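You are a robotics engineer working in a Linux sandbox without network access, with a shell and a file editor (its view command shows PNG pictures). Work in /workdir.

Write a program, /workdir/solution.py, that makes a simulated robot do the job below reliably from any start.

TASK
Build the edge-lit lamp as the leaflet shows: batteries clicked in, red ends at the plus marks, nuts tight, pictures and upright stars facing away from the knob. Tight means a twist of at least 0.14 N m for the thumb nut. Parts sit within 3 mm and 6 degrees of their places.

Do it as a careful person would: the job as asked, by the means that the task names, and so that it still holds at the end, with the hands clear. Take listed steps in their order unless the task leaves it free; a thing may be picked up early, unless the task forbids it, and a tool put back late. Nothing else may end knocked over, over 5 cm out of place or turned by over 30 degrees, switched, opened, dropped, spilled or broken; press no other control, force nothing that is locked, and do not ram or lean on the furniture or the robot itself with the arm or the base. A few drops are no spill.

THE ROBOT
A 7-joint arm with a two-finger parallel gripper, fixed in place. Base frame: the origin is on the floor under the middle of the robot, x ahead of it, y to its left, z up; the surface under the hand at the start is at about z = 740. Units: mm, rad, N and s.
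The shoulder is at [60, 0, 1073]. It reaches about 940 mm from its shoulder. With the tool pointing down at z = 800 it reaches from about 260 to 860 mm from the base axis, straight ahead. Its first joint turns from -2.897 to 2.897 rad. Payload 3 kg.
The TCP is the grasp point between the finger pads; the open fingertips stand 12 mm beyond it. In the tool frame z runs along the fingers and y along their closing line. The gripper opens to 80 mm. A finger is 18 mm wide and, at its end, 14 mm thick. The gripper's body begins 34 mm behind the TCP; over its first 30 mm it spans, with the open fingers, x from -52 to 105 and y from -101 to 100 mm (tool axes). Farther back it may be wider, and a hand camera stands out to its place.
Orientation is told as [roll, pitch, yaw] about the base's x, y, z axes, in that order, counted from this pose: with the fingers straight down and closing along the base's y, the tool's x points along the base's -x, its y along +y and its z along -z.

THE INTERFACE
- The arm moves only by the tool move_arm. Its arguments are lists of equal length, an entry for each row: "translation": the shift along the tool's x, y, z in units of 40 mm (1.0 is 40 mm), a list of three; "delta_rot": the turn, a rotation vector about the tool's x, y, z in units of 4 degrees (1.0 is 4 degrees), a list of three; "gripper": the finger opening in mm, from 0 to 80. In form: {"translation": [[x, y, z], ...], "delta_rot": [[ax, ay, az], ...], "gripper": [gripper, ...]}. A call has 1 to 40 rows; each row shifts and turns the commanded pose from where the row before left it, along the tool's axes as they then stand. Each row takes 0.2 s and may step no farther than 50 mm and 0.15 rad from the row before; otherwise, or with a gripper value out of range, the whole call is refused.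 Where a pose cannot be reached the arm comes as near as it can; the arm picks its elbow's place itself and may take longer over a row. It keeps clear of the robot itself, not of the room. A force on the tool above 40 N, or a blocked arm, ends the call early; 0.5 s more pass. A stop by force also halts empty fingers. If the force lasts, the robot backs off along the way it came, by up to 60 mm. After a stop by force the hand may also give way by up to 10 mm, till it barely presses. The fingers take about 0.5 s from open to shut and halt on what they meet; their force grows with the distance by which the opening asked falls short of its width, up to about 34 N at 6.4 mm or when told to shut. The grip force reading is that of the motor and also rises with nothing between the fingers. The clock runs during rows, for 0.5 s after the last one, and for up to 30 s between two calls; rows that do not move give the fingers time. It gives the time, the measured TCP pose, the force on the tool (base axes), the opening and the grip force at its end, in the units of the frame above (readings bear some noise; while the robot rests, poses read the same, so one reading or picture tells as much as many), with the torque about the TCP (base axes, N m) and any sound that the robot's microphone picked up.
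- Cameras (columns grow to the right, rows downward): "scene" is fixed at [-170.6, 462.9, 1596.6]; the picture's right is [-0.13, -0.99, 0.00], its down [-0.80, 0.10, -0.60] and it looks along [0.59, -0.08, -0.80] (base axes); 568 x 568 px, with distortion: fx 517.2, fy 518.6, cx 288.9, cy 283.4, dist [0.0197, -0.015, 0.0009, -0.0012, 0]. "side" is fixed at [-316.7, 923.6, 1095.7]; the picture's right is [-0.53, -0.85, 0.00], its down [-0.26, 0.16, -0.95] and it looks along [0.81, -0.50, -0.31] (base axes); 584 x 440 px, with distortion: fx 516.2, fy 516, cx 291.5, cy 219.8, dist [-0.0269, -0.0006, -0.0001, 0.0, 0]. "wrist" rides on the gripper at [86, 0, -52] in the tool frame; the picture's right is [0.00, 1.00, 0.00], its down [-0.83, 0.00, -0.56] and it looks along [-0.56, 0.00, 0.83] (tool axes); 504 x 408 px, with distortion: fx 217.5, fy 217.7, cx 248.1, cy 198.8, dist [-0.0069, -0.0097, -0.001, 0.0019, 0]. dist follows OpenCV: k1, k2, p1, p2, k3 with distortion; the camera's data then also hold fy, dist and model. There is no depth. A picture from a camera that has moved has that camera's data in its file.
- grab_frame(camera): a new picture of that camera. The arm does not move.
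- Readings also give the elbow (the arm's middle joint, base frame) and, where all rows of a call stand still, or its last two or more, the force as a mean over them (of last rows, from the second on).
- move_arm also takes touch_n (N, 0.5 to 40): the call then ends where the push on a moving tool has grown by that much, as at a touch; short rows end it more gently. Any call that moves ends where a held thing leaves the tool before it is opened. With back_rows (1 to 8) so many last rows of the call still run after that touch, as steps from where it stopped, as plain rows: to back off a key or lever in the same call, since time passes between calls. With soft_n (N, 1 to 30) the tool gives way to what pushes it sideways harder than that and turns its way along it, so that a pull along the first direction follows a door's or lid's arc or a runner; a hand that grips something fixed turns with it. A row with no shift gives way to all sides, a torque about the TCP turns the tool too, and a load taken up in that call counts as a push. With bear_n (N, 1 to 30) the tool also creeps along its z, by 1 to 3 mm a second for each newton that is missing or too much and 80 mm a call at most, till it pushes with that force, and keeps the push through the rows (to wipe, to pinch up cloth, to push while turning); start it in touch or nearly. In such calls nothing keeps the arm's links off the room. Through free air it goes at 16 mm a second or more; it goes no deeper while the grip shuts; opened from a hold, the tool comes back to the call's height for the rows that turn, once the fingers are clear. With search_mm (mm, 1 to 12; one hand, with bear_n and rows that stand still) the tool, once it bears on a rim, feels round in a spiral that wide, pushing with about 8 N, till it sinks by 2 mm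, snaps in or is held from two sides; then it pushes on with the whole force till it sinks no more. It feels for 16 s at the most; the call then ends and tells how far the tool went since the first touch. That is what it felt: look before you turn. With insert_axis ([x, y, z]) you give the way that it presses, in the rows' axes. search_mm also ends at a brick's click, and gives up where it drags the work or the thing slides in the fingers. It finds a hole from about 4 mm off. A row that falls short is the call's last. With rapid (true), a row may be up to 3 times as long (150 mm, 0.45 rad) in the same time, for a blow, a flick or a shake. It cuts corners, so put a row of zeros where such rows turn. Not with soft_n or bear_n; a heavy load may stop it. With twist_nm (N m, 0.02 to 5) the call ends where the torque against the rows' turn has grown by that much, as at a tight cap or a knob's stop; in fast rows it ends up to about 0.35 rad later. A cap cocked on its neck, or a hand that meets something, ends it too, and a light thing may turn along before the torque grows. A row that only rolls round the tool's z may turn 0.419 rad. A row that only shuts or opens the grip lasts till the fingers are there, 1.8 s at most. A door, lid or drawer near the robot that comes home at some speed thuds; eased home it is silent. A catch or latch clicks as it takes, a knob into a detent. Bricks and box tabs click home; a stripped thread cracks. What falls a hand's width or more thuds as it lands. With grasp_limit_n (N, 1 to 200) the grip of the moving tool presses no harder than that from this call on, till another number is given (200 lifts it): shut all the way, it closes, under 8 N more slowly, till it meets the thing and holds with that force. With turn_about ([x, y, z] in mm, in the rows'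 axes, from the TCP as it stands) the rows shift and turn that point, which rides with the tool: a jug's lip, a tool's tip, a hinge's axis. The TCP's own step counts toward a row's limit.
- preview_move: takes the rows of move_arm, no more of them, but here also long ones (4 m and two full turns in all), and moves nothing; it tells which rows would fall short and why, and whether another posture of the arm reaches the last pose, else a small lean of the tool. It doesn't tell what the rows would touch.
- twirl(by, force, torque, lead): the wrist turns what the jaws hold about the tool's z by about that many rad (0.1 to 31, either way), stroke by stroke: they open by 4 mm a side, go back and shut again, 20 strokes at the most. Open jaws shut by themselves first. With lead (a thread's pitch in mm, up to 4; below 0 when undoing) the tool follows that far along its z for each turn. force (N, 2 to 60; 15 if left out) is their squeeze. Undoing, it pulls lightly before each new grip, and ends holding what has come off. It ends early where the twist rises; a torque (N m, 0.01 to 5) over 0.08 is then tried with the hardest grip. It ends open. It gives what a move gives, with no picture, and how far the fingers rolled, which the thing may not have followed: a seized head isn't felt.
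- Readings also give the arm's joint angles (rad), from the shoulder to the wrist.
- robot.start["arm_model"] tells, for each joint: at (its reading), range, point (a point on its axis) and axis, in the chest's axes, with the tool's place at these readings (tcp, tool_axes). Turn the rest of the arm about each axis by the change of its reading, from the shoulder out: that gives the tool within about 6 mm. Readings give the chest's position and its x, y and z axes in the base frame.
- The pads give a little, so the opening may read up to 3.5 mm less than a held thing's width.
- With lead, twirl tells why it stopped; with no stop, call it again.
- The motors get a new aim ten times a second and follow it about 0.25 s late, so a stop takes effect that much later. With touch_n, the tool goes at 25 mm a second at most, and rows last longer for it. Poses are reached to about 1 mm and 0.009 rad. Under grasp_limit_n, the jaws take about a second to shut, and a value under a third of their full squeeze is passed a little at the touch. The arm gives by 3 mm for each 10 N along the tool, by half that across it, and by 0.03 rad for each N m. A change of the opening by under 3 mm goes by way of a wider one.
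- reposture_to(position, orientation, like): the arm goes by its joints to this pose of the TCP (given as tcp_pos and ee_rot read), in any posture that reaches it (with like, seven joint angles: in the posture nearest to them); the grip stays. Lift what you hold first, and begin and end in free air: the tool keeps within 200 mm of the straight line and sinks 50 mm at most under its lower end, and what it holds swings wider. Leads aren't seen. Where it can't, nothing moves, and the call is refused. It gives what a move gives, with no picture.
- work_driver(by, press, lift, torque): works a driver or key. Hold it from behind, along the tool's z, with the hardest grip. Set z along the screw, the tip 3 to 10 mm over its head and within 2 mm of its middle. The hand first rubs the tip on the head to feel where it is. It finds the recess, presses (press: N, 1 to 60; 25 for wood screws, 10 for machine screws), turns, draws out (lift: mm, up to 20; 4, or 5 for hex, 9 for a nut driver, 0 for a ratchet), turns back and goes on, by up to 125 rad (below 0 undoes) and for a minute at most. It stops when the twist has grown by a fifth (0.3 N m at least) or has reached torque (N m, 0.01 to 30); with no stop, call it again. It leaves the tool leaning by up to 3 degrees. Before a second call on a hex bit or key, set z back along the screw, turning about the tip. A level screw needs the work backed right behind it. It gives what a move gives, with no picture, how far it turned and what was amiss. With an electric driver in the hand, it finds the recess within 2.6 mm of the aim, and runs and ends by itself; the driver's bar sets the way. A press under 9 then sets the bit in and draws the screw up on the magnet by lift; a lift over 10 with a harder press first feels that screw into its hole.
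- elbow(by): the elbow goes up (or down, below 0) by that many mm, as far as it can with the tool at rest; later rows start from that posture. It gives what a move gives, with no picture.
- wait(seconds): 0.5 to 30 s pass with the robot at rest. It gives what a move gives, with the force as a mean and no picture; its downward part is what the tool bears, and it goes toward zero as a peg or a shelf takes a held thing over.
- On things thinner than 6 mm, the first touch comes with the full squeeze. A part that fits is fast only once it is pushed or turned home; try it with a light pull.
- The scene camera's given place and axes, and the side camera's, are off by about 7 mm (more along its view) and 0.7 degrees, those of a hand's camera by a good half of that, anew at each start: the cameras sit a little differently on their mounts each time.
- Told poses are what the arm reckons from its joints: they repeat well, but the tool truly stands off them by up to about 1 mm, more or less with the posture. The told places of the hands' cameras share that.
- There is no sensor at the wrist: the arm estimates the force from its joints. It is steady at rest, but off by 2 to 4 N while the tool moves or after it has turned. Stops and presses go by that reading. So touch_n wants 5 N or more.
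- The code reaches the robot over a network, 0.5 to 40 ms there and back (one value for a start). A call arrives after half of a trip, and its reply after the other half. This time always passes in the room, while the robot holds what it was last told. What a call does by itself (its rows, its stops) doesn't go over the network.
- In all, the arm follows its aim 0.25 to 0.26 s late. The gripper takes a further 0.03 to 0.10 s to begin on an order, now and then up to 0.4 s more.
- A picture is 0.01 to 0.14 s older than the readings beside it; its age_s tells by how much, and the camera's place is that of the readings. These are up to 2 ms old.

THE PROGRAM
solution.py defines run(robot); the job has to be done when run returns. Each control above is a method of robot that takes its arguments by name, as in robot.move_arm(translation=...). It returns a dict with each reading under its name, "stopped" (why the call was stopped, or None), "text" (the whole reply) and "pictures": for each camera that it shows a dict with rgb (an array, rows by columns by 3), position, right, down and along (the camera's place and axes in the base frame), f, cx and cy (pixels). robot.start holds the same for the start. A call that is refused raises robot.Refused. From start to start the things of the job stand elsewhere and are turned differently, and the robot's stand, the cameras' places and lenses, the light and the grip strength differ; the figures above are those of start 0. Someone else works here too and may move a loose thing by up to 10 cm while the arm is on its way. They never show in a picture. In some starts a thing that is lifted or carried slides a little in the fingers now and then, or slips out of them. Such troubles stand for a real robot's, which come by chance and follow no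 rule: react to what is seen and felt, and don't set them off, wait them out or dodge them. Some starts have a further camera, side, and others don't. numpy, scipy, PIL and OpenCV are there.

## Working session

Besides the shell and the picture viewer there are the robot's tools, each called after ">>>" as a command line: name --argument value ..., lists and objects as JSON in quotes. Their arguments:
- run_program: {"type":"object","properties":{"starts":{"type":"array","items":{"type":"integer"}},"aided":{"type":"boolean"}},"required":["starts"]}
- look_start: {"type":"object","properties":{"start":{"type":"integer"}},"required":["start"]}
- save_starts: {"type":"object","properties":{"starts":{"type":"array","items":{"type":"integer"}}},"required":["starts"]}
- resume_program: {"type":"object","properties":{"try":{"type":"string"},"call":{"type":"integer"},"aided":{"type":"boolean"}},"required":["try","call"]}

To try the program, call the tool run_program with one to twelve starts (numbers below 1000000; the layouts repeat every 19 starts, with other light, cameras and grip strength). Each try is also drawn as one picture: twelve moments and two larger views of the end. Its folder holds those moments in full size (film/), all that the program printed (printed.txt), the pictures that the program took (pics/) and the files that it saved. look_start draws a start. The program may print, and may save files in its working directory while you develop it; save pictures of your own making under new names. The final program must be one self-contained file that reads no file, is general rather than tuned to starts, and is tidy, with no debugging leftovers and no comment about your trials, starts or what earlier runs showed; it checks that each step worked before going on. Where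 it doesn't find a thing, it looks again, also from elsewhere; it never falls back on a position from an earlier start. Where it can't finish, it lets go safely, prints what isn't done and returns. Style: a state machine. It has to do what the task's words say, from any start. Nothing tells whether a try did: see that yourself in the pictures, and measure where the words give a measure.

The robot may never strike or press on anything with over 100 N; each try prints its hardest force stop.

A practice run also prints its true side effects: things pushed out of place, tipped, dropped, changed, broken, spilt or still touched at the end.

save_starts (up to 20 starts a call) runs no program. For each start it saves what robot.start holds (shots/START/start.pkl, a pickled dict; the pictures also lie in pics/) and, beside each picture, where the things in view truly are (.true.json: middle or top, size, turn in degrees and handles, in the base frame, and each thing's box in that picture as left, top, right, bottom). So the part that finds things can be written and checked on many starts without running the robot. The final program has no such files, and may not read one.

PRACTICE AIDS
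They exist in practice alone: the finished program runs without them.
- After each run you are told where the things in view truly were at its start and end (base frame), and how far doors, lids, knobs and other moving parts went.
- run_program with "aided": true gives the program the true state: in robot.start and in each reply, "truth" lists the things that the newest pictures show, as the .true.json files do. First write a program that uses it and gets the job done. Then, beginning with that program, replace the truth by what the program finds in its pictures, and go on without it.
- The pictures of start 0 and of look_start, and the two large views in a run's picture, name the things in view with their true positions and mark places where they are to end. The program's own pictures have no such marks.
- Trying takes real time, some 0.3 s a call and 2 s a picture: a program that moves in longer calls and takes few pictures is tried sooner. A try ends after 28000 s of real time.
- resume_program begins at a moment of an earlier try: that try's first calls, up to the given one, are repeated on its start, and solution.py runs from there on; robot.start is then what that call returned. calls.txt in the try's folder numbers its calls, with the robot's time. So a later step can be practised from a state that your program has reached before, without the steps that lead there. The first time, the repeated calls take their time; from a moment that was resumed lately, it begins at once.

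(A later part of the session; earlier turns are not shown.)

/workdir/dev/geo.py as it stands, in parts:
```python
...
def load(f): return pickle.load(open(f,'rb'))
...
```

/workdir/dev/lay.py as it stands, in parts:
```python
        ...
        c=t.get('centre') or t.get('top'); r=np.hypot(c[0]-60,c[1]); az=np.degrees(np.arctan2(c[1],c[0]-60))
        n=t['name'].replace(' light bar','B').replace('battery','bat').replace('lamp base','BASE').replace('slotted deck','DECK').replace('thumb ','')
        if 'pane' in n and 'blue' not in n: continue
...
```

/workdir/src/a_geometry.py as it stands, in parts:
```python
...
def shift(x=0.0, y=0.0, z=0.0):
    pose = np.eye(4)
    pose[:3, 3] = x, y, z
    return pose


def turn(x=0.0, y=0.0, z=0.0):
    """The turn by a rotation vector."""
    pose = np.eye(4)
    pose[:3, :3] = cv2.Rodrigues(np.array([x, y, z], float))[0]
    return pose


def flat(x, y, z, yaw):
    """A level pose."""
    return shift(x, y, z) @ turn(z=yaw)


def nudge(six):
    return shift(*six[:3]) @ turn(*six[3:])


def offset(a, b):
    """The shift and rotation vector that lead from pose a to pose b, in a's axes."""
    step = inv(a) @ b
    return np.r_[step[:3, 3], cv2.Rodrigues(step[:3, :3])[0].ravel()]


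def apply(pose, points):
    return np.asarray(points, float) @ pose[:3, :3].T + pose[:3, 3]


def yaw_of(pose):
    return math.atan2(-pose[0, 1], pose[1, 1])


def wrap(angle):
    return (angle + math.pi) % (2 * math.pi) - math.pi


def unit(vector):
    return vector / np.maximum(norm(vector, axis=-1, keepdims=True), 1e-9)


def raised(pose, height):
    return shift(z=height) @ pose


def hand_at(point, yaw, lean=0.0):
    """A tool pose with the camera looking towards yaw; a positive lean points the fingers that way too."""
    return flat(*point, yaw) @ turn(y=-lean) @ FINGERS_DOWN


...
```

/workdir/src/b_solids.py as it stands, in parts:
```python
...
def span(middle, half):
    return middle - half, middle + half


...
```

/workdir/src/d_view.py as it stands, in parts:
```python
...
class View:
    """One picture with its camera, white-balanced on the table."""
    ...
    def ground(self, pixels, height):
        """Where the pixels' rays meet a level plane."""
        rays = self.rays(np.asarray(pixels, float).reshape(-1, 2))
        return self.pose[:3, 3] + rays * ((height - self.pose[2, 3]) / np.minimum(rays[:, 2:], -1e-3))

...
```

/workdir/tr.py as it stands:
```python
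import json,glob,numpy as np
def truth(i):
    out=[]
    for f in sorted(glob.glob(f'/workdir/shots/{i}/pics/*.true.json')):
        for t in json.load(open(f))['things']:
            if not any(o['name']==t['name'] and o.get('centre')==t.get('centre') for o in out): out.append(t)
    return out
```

View /workdir/pics/a.png

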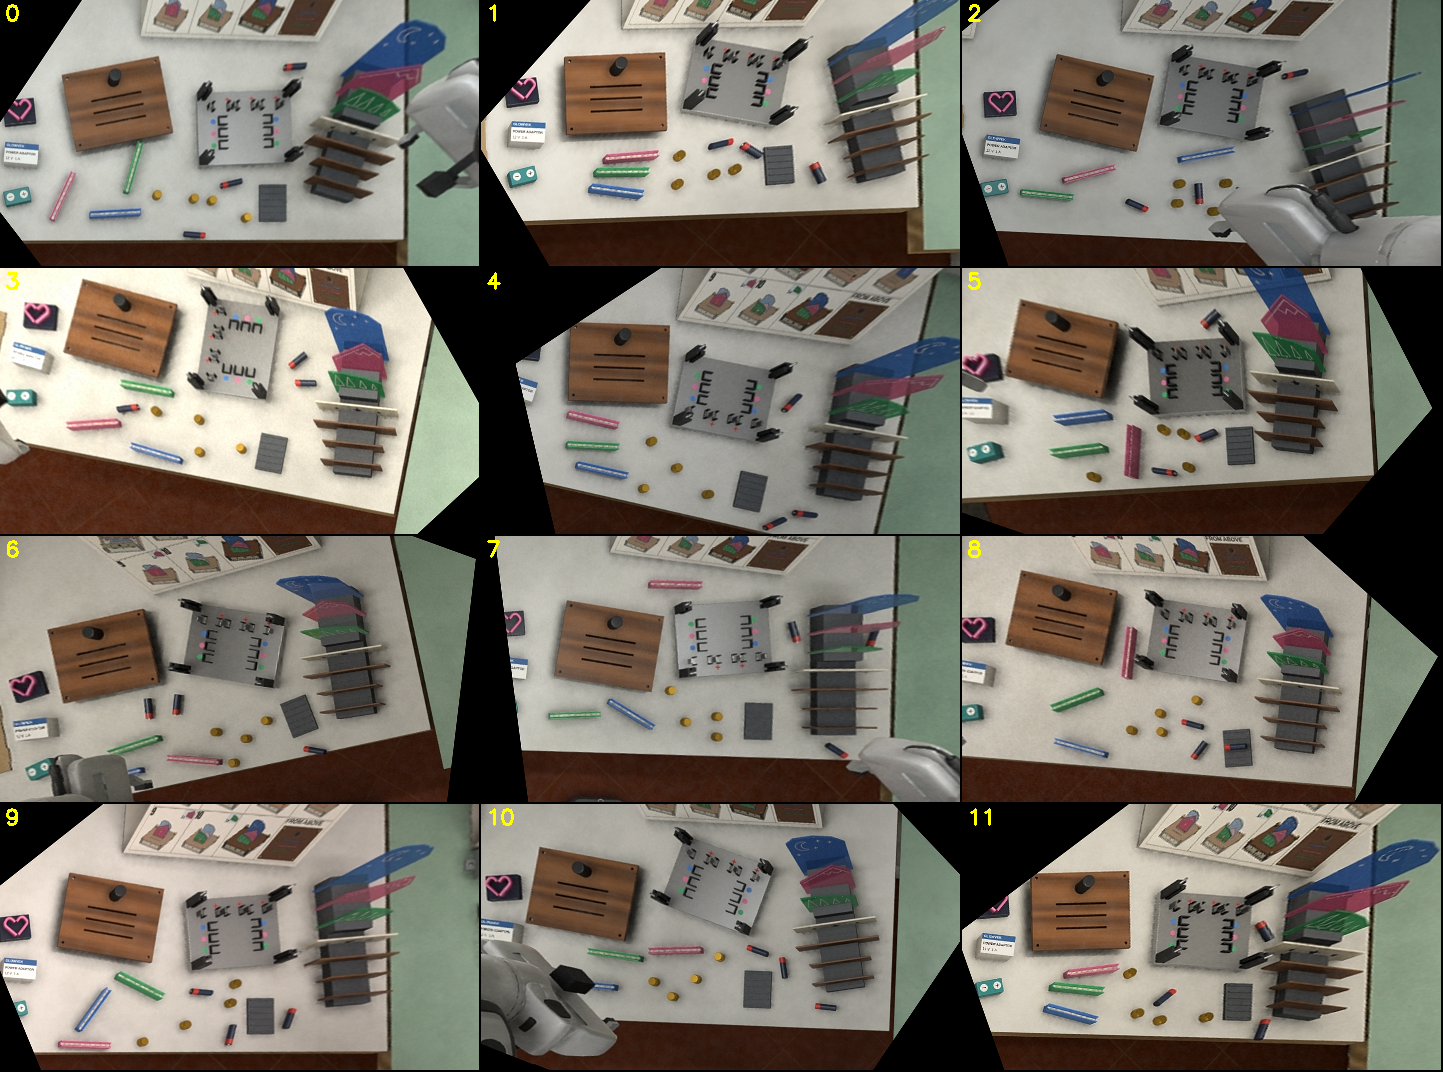

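View /workdir/pics/b.png

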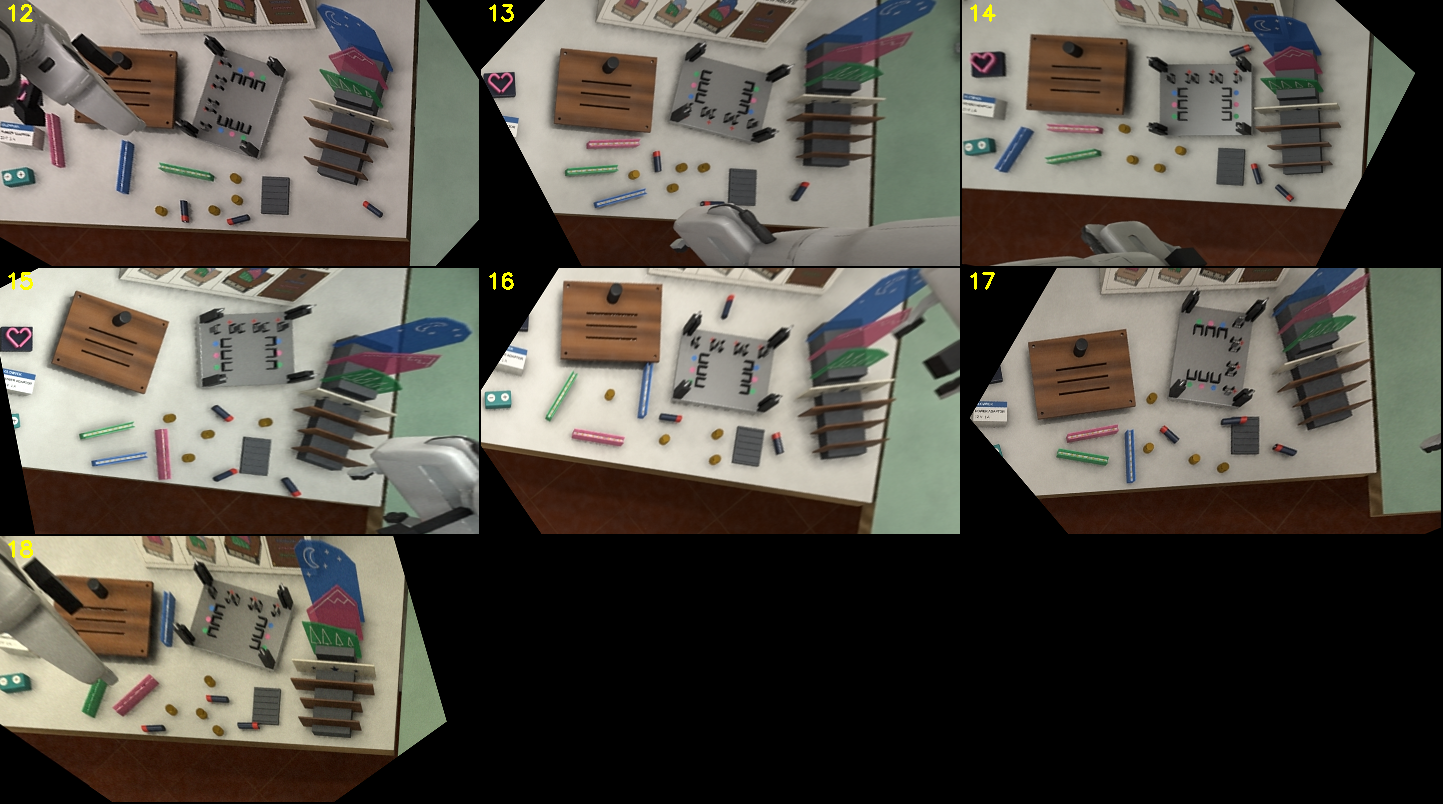

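```bash
cd /workdir && df -h . | tail -1; ls runs/005_start11 runs/005_start11/pics | head -70; cat runs/005_start11/pics/$(ls runs/005_start11/pics | grep json | sed -n 5p); head -c 1500 runs/005_start11/calls.txt; cat runs/005_start4/printed.txt | head -60; python - <<'E'
import pickle,numpy as np
s=pickle.load(open('shots/0/start.pkl','rb')); print(s['arm_model'])
from tr import truth
for i in range(19):
    s=pickle.load(open(f'shots/{i}/start.pkl','rb')); c=s['pictures']['scene']; p=np.array(c['position']); a=np.array(c['along']); g=p+a*(740-p[2])/a[2]
    B=[t for t in truth(i) if t['name']=='lamp base'][0]['centre']
    f=lambda c:(int(np.hypot(c[0]-60,c[1])),int(np.degrees(np.arctan2(c[1],c[0]-60))))
    print(i,f(g),f(B),f(s['tcp_pos']),s['tcp_pos'][2],s['ee_rot'],s['chest position'])
E
```

```text
/dev/vda        252G  1.6G   80G   2% /
runs/005_start11:
b0.pkl
b1.pkl
b2.pkl
b3.pkl
calls.txt
d0.pkl
d1.pkl
d2.pkl
d3.pkl
d4.pkl
d5.pkl
f0.pkl
f10.pkl
f25.pkl
f50.pkl
f80.pkl
film
film.png
h.pkl
l0.pkl
l1.pkl
l2.pkl
n0.pkl
pics
printed.txt
r0.pkl
r1.pkl
r2.pkl
r3.pkl
r4.pkl
r5.pkl
side0.pkl
side1.pkl
side2.pkl
solution.py

runs/005_start11/pics:
000_scene.json
000_scene.png
000_side.json
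000_side.png
000_wrist.json
000_wrist.png
004_wrist.json
004_wrist.png
009_wrist.json
009_wrist.png
014_wrist.json
014_wrist.png
019_wrist.json
019_wrist.png
024_wrist.json
024_wrist.png
026_wrist.json
026_wrist.png
028_wrist.json
028_wrist.png
031_wrist.json
031_wrist.png
033_wrist.json
033_wrist.png
039_wrist.json
039_wrist.png
044_wrist.json
044_wrist.png
049_wrist.json
049_wrist.png
054_wrist.json
054_wrist.png
{"position": [439.1, 421.9, 902.2], "right": [-0.667, 0.745, -0.0075], "down": [0.6142, 0.5557, 0.5603], "along": [0.4216, 0.3691, -0.8283], "f": 217.5, "cx": 248.1, "cy": 198.8, "fy": 217.7, "dist": [-0.0069, -0.0097, -0.001, 0.0019, 0], "model": "radial", "age_s": 0.046}1 0.8 s move_arm
2 3.2 s reposture_to
3 4.3 s move_arm
4 4.3 s grab_frame
5 5.1 s move_arm
6 7.9 s reposture_to
7 8.8 s move_arm
8 8.9 s grab_frame
9 9.6 s move_arm
10 12.4 s reposture_to
11 13.4 s move_arm
12 13.4 s grab_frame
13 14.2 s move_arm
14 17.0 s reposture_to
15 17.9 s move_arm
16 17.9 s grab_frame
17 18.7 s move_arm
18 23.7 s reposture_to
19 25.0 s move_arm
20 25.1 s grab_frame
21 26.8 s move_arm
22 26.9 s grab_frame
23 28.6 s move_arm
24 28.6 s grab_frame
25 30.4 s move_arm
26 30.4 s grab_frame
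27 32.1 s move_arm
28 32.2 s grab_frame
29 33.7 s move_arm
30 34.5 s move_arm
31 35.8 s reposture_to
32 36.9 s move_arm
33 36.9 s grab_frame
34 37.9 s move_arm
35 41.0 s reposture_to
36 42.2 s move_arm
37 42.2 s grab_frame
38 43.1 s move_arm
39 45.6 s reposture_to
40 46.8 s move_arm
41 46.8 s grab_frame
42 47.6 s move_arm
43 54.1 s reposture_to
44 55.2 s move_arm
45 55.2 s grab_frame
46 55.3 s grab_frame
47 56.4 s move_arm
48 62.8 s reposture_to
49 63.7 s move_arm
50 63.7 s grab_frame
51 63.8 s grab_frame
52 66.7 s move_arm
53 66.7 s grab_frame
54 67.5 s move_arm
55 69.9 s reposture_to
56 70.8 s move_arm
57 70.9 s grab_frame
58 71.6 s move_arm
59 74.5 s reposture_to
60 75.4 s move_arm
61 75.5 s grab_frame
62 76.2 s move_arm
63 81.0 s reposture_to
64 81.9 s move_arm
65 81.9 s grab_frame
66 82.7 s move_arm
67 85.1 s reposture_to
68 86.0 s move_arm
69 86.0 s grab_frame
70 87.2 s move_arm
71 89.1 s reposture_to
72 90.3 s move_arm
73 90.3 s grab_frame
74 91.2 s move_arm
75 94.0 clock 1798001567.9320307
jump t 1.9 [399.6, 400.1, 849.9] [0.0, 0.002, 0.818] F [0.8, 1.5, 0.1] T [-0.24, 0.17, -0.02] gap 79.9 0.0 None q [0.848, 0.309, 0.017, 2.313, -0.009, 0.522, 0.054]
[ 0.866  0.308  0.     2.313 -0.     0.521  0.046] t: 1.9
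tcp_pos: [399.6, 400.1, 849.9]
ee_rot: [0.0, 0.002, 0.818]
contact_force: [0.8, 1.5, 0.1]
wrist_torque: [-0.24, 0.17, -0.02]
finger_gap: 79.9
grasp_force: 0.0
joint angles: [0.848, 0.309, 0.017, 2.313, -0.009, 0.522, 0.054]
elbow: [174.1, 132.1, 1348.9]
chest position: [0.1, 0.1, 1073.0]
chest axes: [[1.0, 0.0002, 0.0], [-0.0002, 1.0, 0.0], [0.0, 0.0, 1.0]]
(0, 0, 0) (0, 0, 0) 2.6 [0.27 0.29 0.2 ] [-2.  -0.   3.3] [0.6, 2.1, 0.2]
(0, 0, 0) (0, 0, 0) 3.3 [0.27 0.29 0.2 ] [-2.  -0.   3.3] [0.5, 2.2, 0.2]
(0.3, 0, 0) (0, 0, 0) 4.0 [0.27 0.29 0.2 ] [-2.  -0.   3.3] [0.4, 2.1, 0.2]
(0.3, 0, 0) (0, 0, 0) 4.7 [0.27 0.29 0.2 ] [-2.  -0.   3.3] [0.3, 2.3, 0.1]
(0.3, 0, 0) (0, 0, 0) 5.4 [ 1.15 -0.38  0.3 ] [-2.  -0.   3.3] [0.3, 2.9, 0.8]
(0.3, 0, 0) (0, 0, 0) 6.1 [ 1.14 -0.24  0.4 ] [-2.  -0.   3.3] [0.4, 2.5, 0.5]
(-0.3, 0, 0) (0, 0, 0) 6.8 [ 1.14 -0.24  0.4 ] [-2.  -0.   3.3] [0.4, 2.7, 0.7]
(-0.3, 0, 0) (0, 0, 0) 7.5 [ 1.14 -0.24  0.4 ] [-2.  -0.   3.3] [0.3, 2.7, 0.9]
(-0.3, 0, 0) (0, 0, 0) 8.2 [0.27 0.29 0.3 ] [-2.  -0.   3.3] [0.1, 2.0, 0.9]
(-0.3, 0, 0) (0, 0, 0) 8.9 [0.27 0.29 0.2 ] [-2.  -0.   3.3] [-0.1, 2.1, 0.8]
(0, 0.3, 0) (0, 0, 0) 9.6 [0.2  0.22 0.2 ] [-2.  -0.   3.3] [-0.1, 2.1, 0.9]
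(0, 0.3, 0) (0, 0, 0) 10.3 [0.27 0.29 0.2 ] [-2.  -0.   3.3] [-0.1, 2.1, 1.2]
(0, 0.3, 0) (0, 0, 0) 11.0 [0.27 0.29 0.2 ] [-2.  -0.   3.3] [-0.2, 2.2, 1.2]
(0, 0.3, 0) (0, 0, 0) 11.7 [-0.41  1.61  0.3 ] [-2.  -0.   3.3] [0.5, 1.5, 0.6]
(0, -0.3, 0) (0, 0, 0) 12.4 [-0.33  1.4   0.3 ] [-2.  -0.   3.3] [0.8, 1.8, 0.4]
(0, -0.3, 0) (0, 0, 0) 13.1 [0.2  0.36 0.3 ] [-2.  -0.   3.3] [0.0, 2.3, 0.8]
(0, -0.3, 0) (0, 0, 0) 13.8 [0.13 0.43 0.3 ] [-2.  -0.   3.3] [0.0, 2.5, 0.8]
(0, -0.3, 0) (0, 0, 0) 14.5 [0.13 0.43 0.3 ] [-2.  -0.   3.3] [-0.2, 2.5, 0.7]
(0, 0, 10) (0, 0, 0) 15.2 [-0.21  0.06  9.7 ] [-2.  -0.   3.3] [-0.9, 1.7, 1.0]
(0, 0, 0) (0, 0, 0) 15.9 [0.07 0.07 9.9 ] [-2.  -0.   3.3] [-0.6, 1.6, 0.8]
(0, 0, -10) (0, 0, 0) 16.6 [0.49 0.23 0.3 ] [-2.  -0.   3.3] [0.0, 1.5, 0.6]
(0, 0, 0) (0, 0, 0) 17.3 [0.35 0.22 0.3 ] [-2.  -0.   3.3] [-0.1, 1.3, 0.6]
(0, 0, 0) (0, 0, 0.002) 18.0 [0.35 0.22 0.3 ] [-2.  -0.   3.3] [0.0, 1.4, 0.6]
(0, 0, 0) (0, 0, 0.002) 18.7 [0.35 0.22 0.2 ] [-2.  -0.   3.3] [0.1, 1.4, 0.7]
(0, 0, 0) (0, 0, 0.002) 19.4 [0.35 0.22 0.2 ] [-2.  -0.   3.3] [0.1, 1.3, 0.8]
(0, 0, 0) (0, 0, 0.002) 20.1 [0.35 0.22 0.2 ] [-2.  -0.   3.3] [0.1, 1.2, 1.0]
(0, 0, 0) (0, 0, 0.002) 20.8 [0.35 0.22 0.3 ] [-2.  -0.  12.3] [0.2, 1.6, 0.4]
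(0, 0, 0) (0, 0, -0.002) 21.5 [0.35 0.22 0.3 ] [-2.  -0.  12.3] [0.2, 1.5, 0.1]
(0, 0, 0) (0, 0, -0.002) 22.2 [0.35 0.22 0.3 ] [-2.  -0.   3.3] [0.2, 0.9, -0.1]
(0, 0, 0) (0, 0, -0.002) 22.9 [0.35 0.22 0.3 ] [-2.  -0.   3.3] [0.2, 1.1, -0.2]
(0, 0, 0) (0, 0, -0.002) 23.6 [0.35 0.22 0.3 ] [-2.  -0.   3.3] [0.2, 1.1, -0.4]
(0, 0, 0) (0, 0, -0.002) 24.4 [0.35 0.22 0.3 ] [-2.  -0.   3.3] [0.2, 1.1, -0.2]
(0, 0, 0) (0, 0.002, 0) 25.1 [0.35 0.22 0.3 ] [-2.  -0.   3.3] [0.5, 1.1, -0.3]
(0, 0, 0) (0, 0.002, 0) 25.8 [0.35 0.22 0.3 ] [-2.  -0.   3.3] [0.3, 1.0, -0.2]
(0, 0, 0) (0, 0.002, 0) 26.4 [0.35 0.22 0.3 ] [-2.  -0.   3.3] [0.5, 0.9, -0.3]
(0, 0, 0) (0, 0.002, 0) 27.2 [0.13 0.29 0.2 ] [1.  9.  3.3] [-0.6, 2.0, 0.1]
(0, 0, 0) (0, -0.002, 0) 27.9 [0.27 0.29 0.3 ] [1.  9.  3.3] [-0.7, 2.0, 0.0]
(0, 0, 0) (0, -0.002, 0) 28.6 [0.27 0.29 0.2 ] [1.  9.  3.3] [-0.5, 1.9, 0.0]
(0, 0, 0) (0, -0.002, 0) 29.3 [0.42 0.16 0.2 ] [-2.  -0.   3.3] [0.2, 1.4, 0.0]
(0, 0, 0) (0, -0.002, 0) 30.0 [0.35 0.22 0.2 ] [-2.  -0.   3.3] [0.2, 1.4, 0.0]
(0, 0, 10) (0, 0, 0) 30.9 [ 0.19  0.5  10.5 ] [-2.  -0.   3.3] [-0.4, -0.1, 1.1]
(0, 0, -10) (0, 0, 0) 32.4 [0.35 0.22 0.2 ] [-2.  -0.   3.3] [-0.7, 0.0, 0.0]
(30, 0, 0) (0, 0, 0) 33.9 [30.    0.06  0.  ] [-2.  -0.   3.3] [0.1, 0.4, 0.1]
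(-30, 0, 0) (0, 0, 0) 35.4 [ 0.27  0.43 -0.1 ] [-2.  -0.   3.3] [0.0, 0.1, 0.1]
clock 1798001611.0085032
{'at': [0.50091, -0.18762, -0.00017, 2.40245, 0.0, 0.92799, 0.50073], 'range': [[-2.86234, 2.86234], [-1.72788, 1.72788], [-2.86234, 2.86234], [0.10472, 3.03687], [-2.86234, 2.86234], [-0.57596, 3.12414], [-3.64774, 2.07694]], 'point': [[60.0, 0.0, 0.0], [60.0, 0.0, 0.0], [8.3, -28.3, 310.5], [79.4, 10.6, 325.8], [392.2, 181.8, 161.3], [392.2, 181.8, 161.3], [469.3, 224.0, 54.1]], 'axis': [[0.0, 0.0, 1.0], [-0.4803, 0.8771, 0.0], [-0.1636, -0.0896, 0.9825], [-0.4801, 0.8772, 0.0], [0.7015, 0.3839, -0.6004], [-0.4801, 0.8772, 0.0], [-0.001, -0.0006, -1.0]], 'slides': [False, False, False, False, False, False, False], 'tcp': [469.2, 223.9, -45.9], 'tool_axes': [[-1.0, -0.0001, 0.001], [-0.0001, 1.0, -0.0006], [-0.001, -0.0006, -1.0]]}
0 (552, 43) (663, 44) (466, 28) 1027.1 [0.0, 0.002, 0.0] [-0.1, 0.1, 1073.0]
1 (653, 32) (755, 43) (380, 13) 1084.3 [0.0, 0.0, 0.002] [0.0, -0.0, 1073.1]
2 (660, 50) (738, 47) (469, 81) 1082.0 [0.0, 0.0, -0.002] [0.0, 0.1, 1072.8]
3 (646, 59) (778, 56) (555, 88) 1015.0 [0.0, 0.0, -0.002] [-0.1, 0.1, 1072.9]
4 (522, 48) (652, 57) (410, 14) 999.8 [0.0, 0.0, 0.0] [0.1, 0.0, 1073.0]
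5 (779, 48) (703, 42) (521, 53) 1013.7 [0.0, 0.0, 0.0] [-0.1, 0.1, 1072.9]
6 (591, 75) (705, 77) (370, 62) 1054.5 [0.002, 0.002, 0.0] [-0.1, -0.0, 1072.8]
7 (638, 46) (730, 46) (441, 46) 1077.1 [0.0, 0.0, 0.0] [0.1, -0.1, 1073.1]
8 (595, 55) (719, 49) (505, 79) 1070.8 [0.0, 0.0, 0.0] [0.1, 0.1, 1073.1]
9 (590, 42) (690, 44) (418, -1) 1049.1 [0.0, 0.0, -0.002] [0.0, -0.1, 1073.2]
10 (676, 41) (778, 47) (479, 56) 1009.8 [0.0, 0.0, 0.0] [-0.1, 0.0, 1072.9]
11 (553, 35) (653, 47) (409, 24) 1054.0 [0.0, 0.0, 0.0] [-0.1, 0.1, 1073.1]
12 (668, 42) (700, 46) (502, 45) 1064.7 [0.0, 0.0, 0.0] [0.1, 0.0, 1073.0]
13 (739, 45) (749, 48) (446, 87) 1013.3 [-0.002, -0.002, 0.003] [0.2, 0.0, 1073.1]
14 (697, 50) (745, 48) (387, 26) 1014.8 [0.0, -0.002, -0.001] [0.2, 0.0, 1073.1]
15 (660, 47) (791, 51) (461, 66) 1040.5 [0.0, 0.0, 0.002] [-0.0, 0.0, 1073.0]
16 (610, 50) (712, 54) (474, 55) 1087.8 [0.0, 0.0, 0.0] [0.0, 0.2, 1073.0]
17 (665, 36) (750, 40) (399, 19) 1052.6 [0.0, 0.0, 0.0] [0.1, 0.0, 1073.0]
18 (754, 52) (780, 48) (496, 58) 1005.8 [0.0, 0.0, 0.0] [0.1, 0.0, 1073.0]
```

```bash
cd /workdir && cat > src/e_arm.py <<'E'


# ---------------------------------------------------------------------------- the arm

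ROW_TIME = 0.2
LANDING = 3.0
FULL_STRETCH = 713.0


class Setback(Exception):
    """A step did not work and has to be tried anew."""


class Chain:
    """The arm's seven joints."""

    def __init__(self, start):
        model, chest = start["arm_model"], np.array(start["chest position"])
        self.rest, self.limits = np.array(model["at"]), np.array(model["range"])
        self.points, self.axes = np.array(model["point"]) + chest, unit(np.array(model["axis"]))
        self.tool = shift(*(model["tcp"] + chest))
        self.tool[:3, :3] = np.array(model["tool_axes"]).T
        self.shoulder = self.points[1]
        wrist = apply(inv(self.tool), self.points[5])
        self.wrist_back, self.wrist_aside = -wrist[2], norm(wrist[:2])

    def forward(self, joints):
        """The tool's pose, and a point on each joint's axis with that axis."""
        pose, points, axes = np.eye(4), [], []
        for point, axis, angle in zip(self.points, self.axes, joints - self.rest):
            points.append(apply(pose, point))
            axes.append(pose[:3, :3] @ axis)
            step = turn(*axis * angle)
            step[:3, 3] = point - step[:3, :3] @ point
            pose = pose @ step
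        return pose @ self.tool, np.array(points), np.array(axes)

    def stretch(self, pose):
        """The least distance of the wrist from the shoulder with the tool at this pose."""
        shoulder = apply(inv(pose), self.shoulder)
        return math.hypot(shoulder[2] + self.wrist_back, norm(shoulder[:2]) - self.wrist_aside)

    def bearing(self, point):
        return math.atan2(point[1] - self.shoulder[1], point[0] - self.shoulder[0])

    def distance(self, points):
        return norm(np.asarray(points)[..., :2] - self.shoulder[:2], axis=-1)

    def around(self, bearing, distance, height):
        return np.array([*(self.shoulder[:2] + distance * np.array([math.cos(bearing), math.sin(bearing)])), height])

    def solve(self, pose):
        """Joint angles for a pose with the elbow up, or None."""
        bearing, (low, high) = self.bearing(pose[:3, 3]), self.limits.T
        middle = (low[6] + high[6]) / 2
        joints = np.array([bearing, 0.6, 0, 1.6, 0, 0.9, middle + wrap(bearing - yaw_of(pose) - middle)])
        for count in range(60):
            now, points, axes = self.forward(joints)
            error = np.r_[(pose - now)[:3, 3] / 300, cv2.Rodrigues(pose[:3, :3] @ now[:3, :3].T)[0].ravel()]
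            if count > 12 and norm(error) < 1e-3:
                return joints if (joints > low + 0.1).all() and (joints < high - 0.1).all() else None
            slope = np.vstack([np.cross(axes, now[:3, 3] - points).T / 300, axes.T])
            inverse = slope.T @ inv(slope @ slope.T + 1e-4 * np.eye(6))
            upright = -0.4 * joints * (np.arange(7) == 2) * (count < 12)
            step = inverse @ (error - slope @ upright) + upright
            joints = joints + step * min(1.0, 0.4 / max(np.abs(step).max(), 1e-9))
        return None


class Arm:
    """Moves in terms of poses, and the latest readings."""

    def __init__(self, robot):
        self.robot, self.chain = robot, Chain(robot.start)
        self.opening = robot.start["finger_gap"]
        self._read(robot.start)

    def _read(self, reply):
        roll, pitch, yaw = reply["ee_rot"]
        self.pose = shift(*reply["tcp_pos"]) @ turn(z=yaw) @ turn(y=pitch) @ turn(x=roll) @ FINGERS_DOWN
        self.gap, self.joints = reply["finger_gap"], np.array(reply["joint angles"])
        self.force, self.torque = np.array(reply["contact_force"]), np.array(reply["wrist_torque"])
        self.stopped, self.text = reply["stopped"], reply["text"]
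        return not self.stopped

    def _rows(self, poses, **options):
        steps = [offset(a, b) for a, b in zip([self.pose, *poses], poses)]
        for first in range(0, len(steps), 40):
            rows = np.array(steps[first:first + 40])
            reply = self.robot.move_arm(translation=(rows[:, :3] / 40).tolist(),
                                        delta_rot=(np.degrees(rows[:, 3:]) / 4).tolist(),
                                        gripper=[float(np.clip(self.opening, 0, 80))] * len(rows), **options)
            if not self._read(reply):
                return False
        return True

    def move(self, *goals, speed=150.0, rest=0, **options):
        """Goes through the poses in straight lines; false if the move was stopped.

        The arm ignores very small steps, so a very short last leg is flown from a little higher.
        """
        goals, poses = list(goals), []
        if norm(offset([self.pose, *goals][-2], goals[-1])[:3]) < LANDING - 0.5:
            goals.insert(-1, raised(goals[-1], LANDING))
        for start, goal in zip([self.pose, *goals], goals):
            way = offset(start, goal)
            count = max(1, math.ceil(norm(way[:3]) / (speed * ROW_TIME)), math.ceil(norm(way[3:]) / 0.12))
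            poses += [start @ nudge(way * (i + 1) / count) for i in range(count)]
        return self._rows(poses + poses[-1:] * rest, **options)

    def swing(self, goal, joints):
        """Goes to a pose by the joints."""
        upright = goal @ FINGERS_DOWN
        angles = [math.atan2(upright[2, 1], upright[2, 2]), -math.asin(upright[2, 0]),
                  math.atan2(upright[1, 0], upright[0, 0])]
        return self._read(self.robot.reposture_to(position=goal[:3, 3].tolist(), orientation=angles,
                                                  like=joints.tolist()))

    def grip(self, opening, force=200.0):
        self.opening = opening
        self._rows([self.pose] * 2, grasp_limit_n=force)

    def twirl(self, **options):
        self._read(self.robot.twirl(**options))
        self.opening = self.gap

    def picture(self, camera):
        reply = self.robot.grab_frame(camera=camera)
        return reply["pictures"][camera]
E
cat > dev/t1.py <<'E'
import pickle
def run(robot):
    arm = Arm(robot); ch = arm.chain
    def snap(name, cam='wrist'):
        p = dict(arm.picture(cam)); p['tcp'] = arm.pose[:3, 3].copy(); p['gap'] = arm.gap
        pickle.dump(p, open(name + '.pkl', 'wb'))
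    def show(tag): print(tag, arm.pose[:3, 3], arm.force, arm.gap, arm.stopped)
    scene = View(robot.start['pictures']['scene'])
    b = ch.bearing(scene.ground(scene.centre, 740)[0])
    order = (-.33, .12, .57) if ch.bearing(arm.pose[:3, 3]) < b + .12 else (.57, .12, -.33)
    for k, d in enumerate(order):
        g = hand_at(ch.around(b + d, 620, 1020), b + d, .45); arm.swing(g, ch.solve(g)); arm.move(raised(g, -3), rest=1); snap(f's{k}')
    snap('scene', 'scene')
    B = [t for t in robot.start['truth'] if t['name'] == 'lamp base'][0]['centre']
    b = ch.bearing(B); c = ch.around(b, min(730, ch.distance(B)), 870)
    for k, d in enumerate((-1.57, 0, 1.57, 3.14)):
        g = hand_at(c, b + d)
        if k == 0: g = raised(g, 50)
        arm.swing(raised(g, 4), ch.solve(g)); arm.move(hand_at(c, b + d), rest=1); snap(f'c{k}')
    arm.opening = 0
    c = ch.around(b, min(770, ch.distance(B)), 775)
    arm.move(hand_at(c, b + 3.14), rest=1); show('above'); snap('shut')
    arm.move(raised(arm.pose, -25), touch_n=6); show('touch')
    arm._rows([arm.pose] * 3); show('rest')
    arm.move(raised(arm.pose, 10), rest=1); show('up10')
E
cat > build.sh <<'E'
#!/bin/bash
# build.sh FILES... -> solution.py
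cd /workdir; cat "$@" > solution.py; python -c "import ast;ast.parse(open('solution.py').read())" && wc -l solution.py
E
chmod +x build.sh; ./build.sh src/[a-e]_*.py dev/t1.py; python - <<'E'
exec(open('/workdir/solution.py').read())
import time
s=pickle.load(open('/workdir/shots/0/start.pkl','rb')); ch=Chain(s); print(ch.wrist_back,ch.wrist_aside)
for r,l in((600,0),(780,0),(792,0),(850,.4),(880,.7)):
    g=hand_at(ch.around(.8,r,760),.8,l); t=time.time(); print(r,l,ch.stretch(g),ch.solve(g),time.time()-t)
from tr import truth
for i in range(19):
    T=truth(i); D=[t for t in T if t['name']=='slotted deck'][0]; P=flat(*D['centre'],np.radians(D['yaw']))
    for t in T:
        if 'bar' in t['name'] or 'batt' in t['name'] or 'nut' in t['name']:
            c=apply(inv(P)@flat(*t['centre'],np.radians(t['yaw'])),box(span(0,t['size'][0]/2),span(0,t['size'][1]/2),(0,1),'pale').points)
            d=(np.abs(c[:,:2])-[114,89]).max(1).min()
            if d<15: print(i,t['name'],round(d,1))
E
```

```text
590 solution.py
207.09745875848148 87.99899899631325
600 0 522.8387641234999 [ 8.00013883e-01  6.70989681e-01  2.89034916e-05  1.98924549e+00
  1.98129883e-04  4.81417498e-01 -8.57850219e-06] 0.0025129318237304688
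780 0 700.057664504515 [7.99962523e-01 1.21285124e+00 6.62963355e-06 9.32476990e-01
 1.20380685e-04 9.96324404e-01 6.45167265e-05] 0.0022521018981933594
792 0 711.9218760900698 [7.99954898e-01 1.30776978e+00 5.85304834e-06 7.54508209e-01
 1.12610336e-04 1.07937586e+00 7.40653453e-05] 0.0024421215057373047
850 0.4 705.8718759036952 [7.99959757e-01 1.32683771e+00 1.09368679e-05 8.55422890e-01
 1.11298402e-04 5.59387006e-01 5.21185118e-05] 0.002207517623901367
880 0.7 711.3822457064113 [7.99955641e-01 1.45445703e+00 1.73186598e-05 7.64730683e-01
 9.79989248e-05 2.22462756e-01 4.55220818e-05] 0.0021986961364746094
0 green light bar 1.0
16 blue light bar -0.7
```

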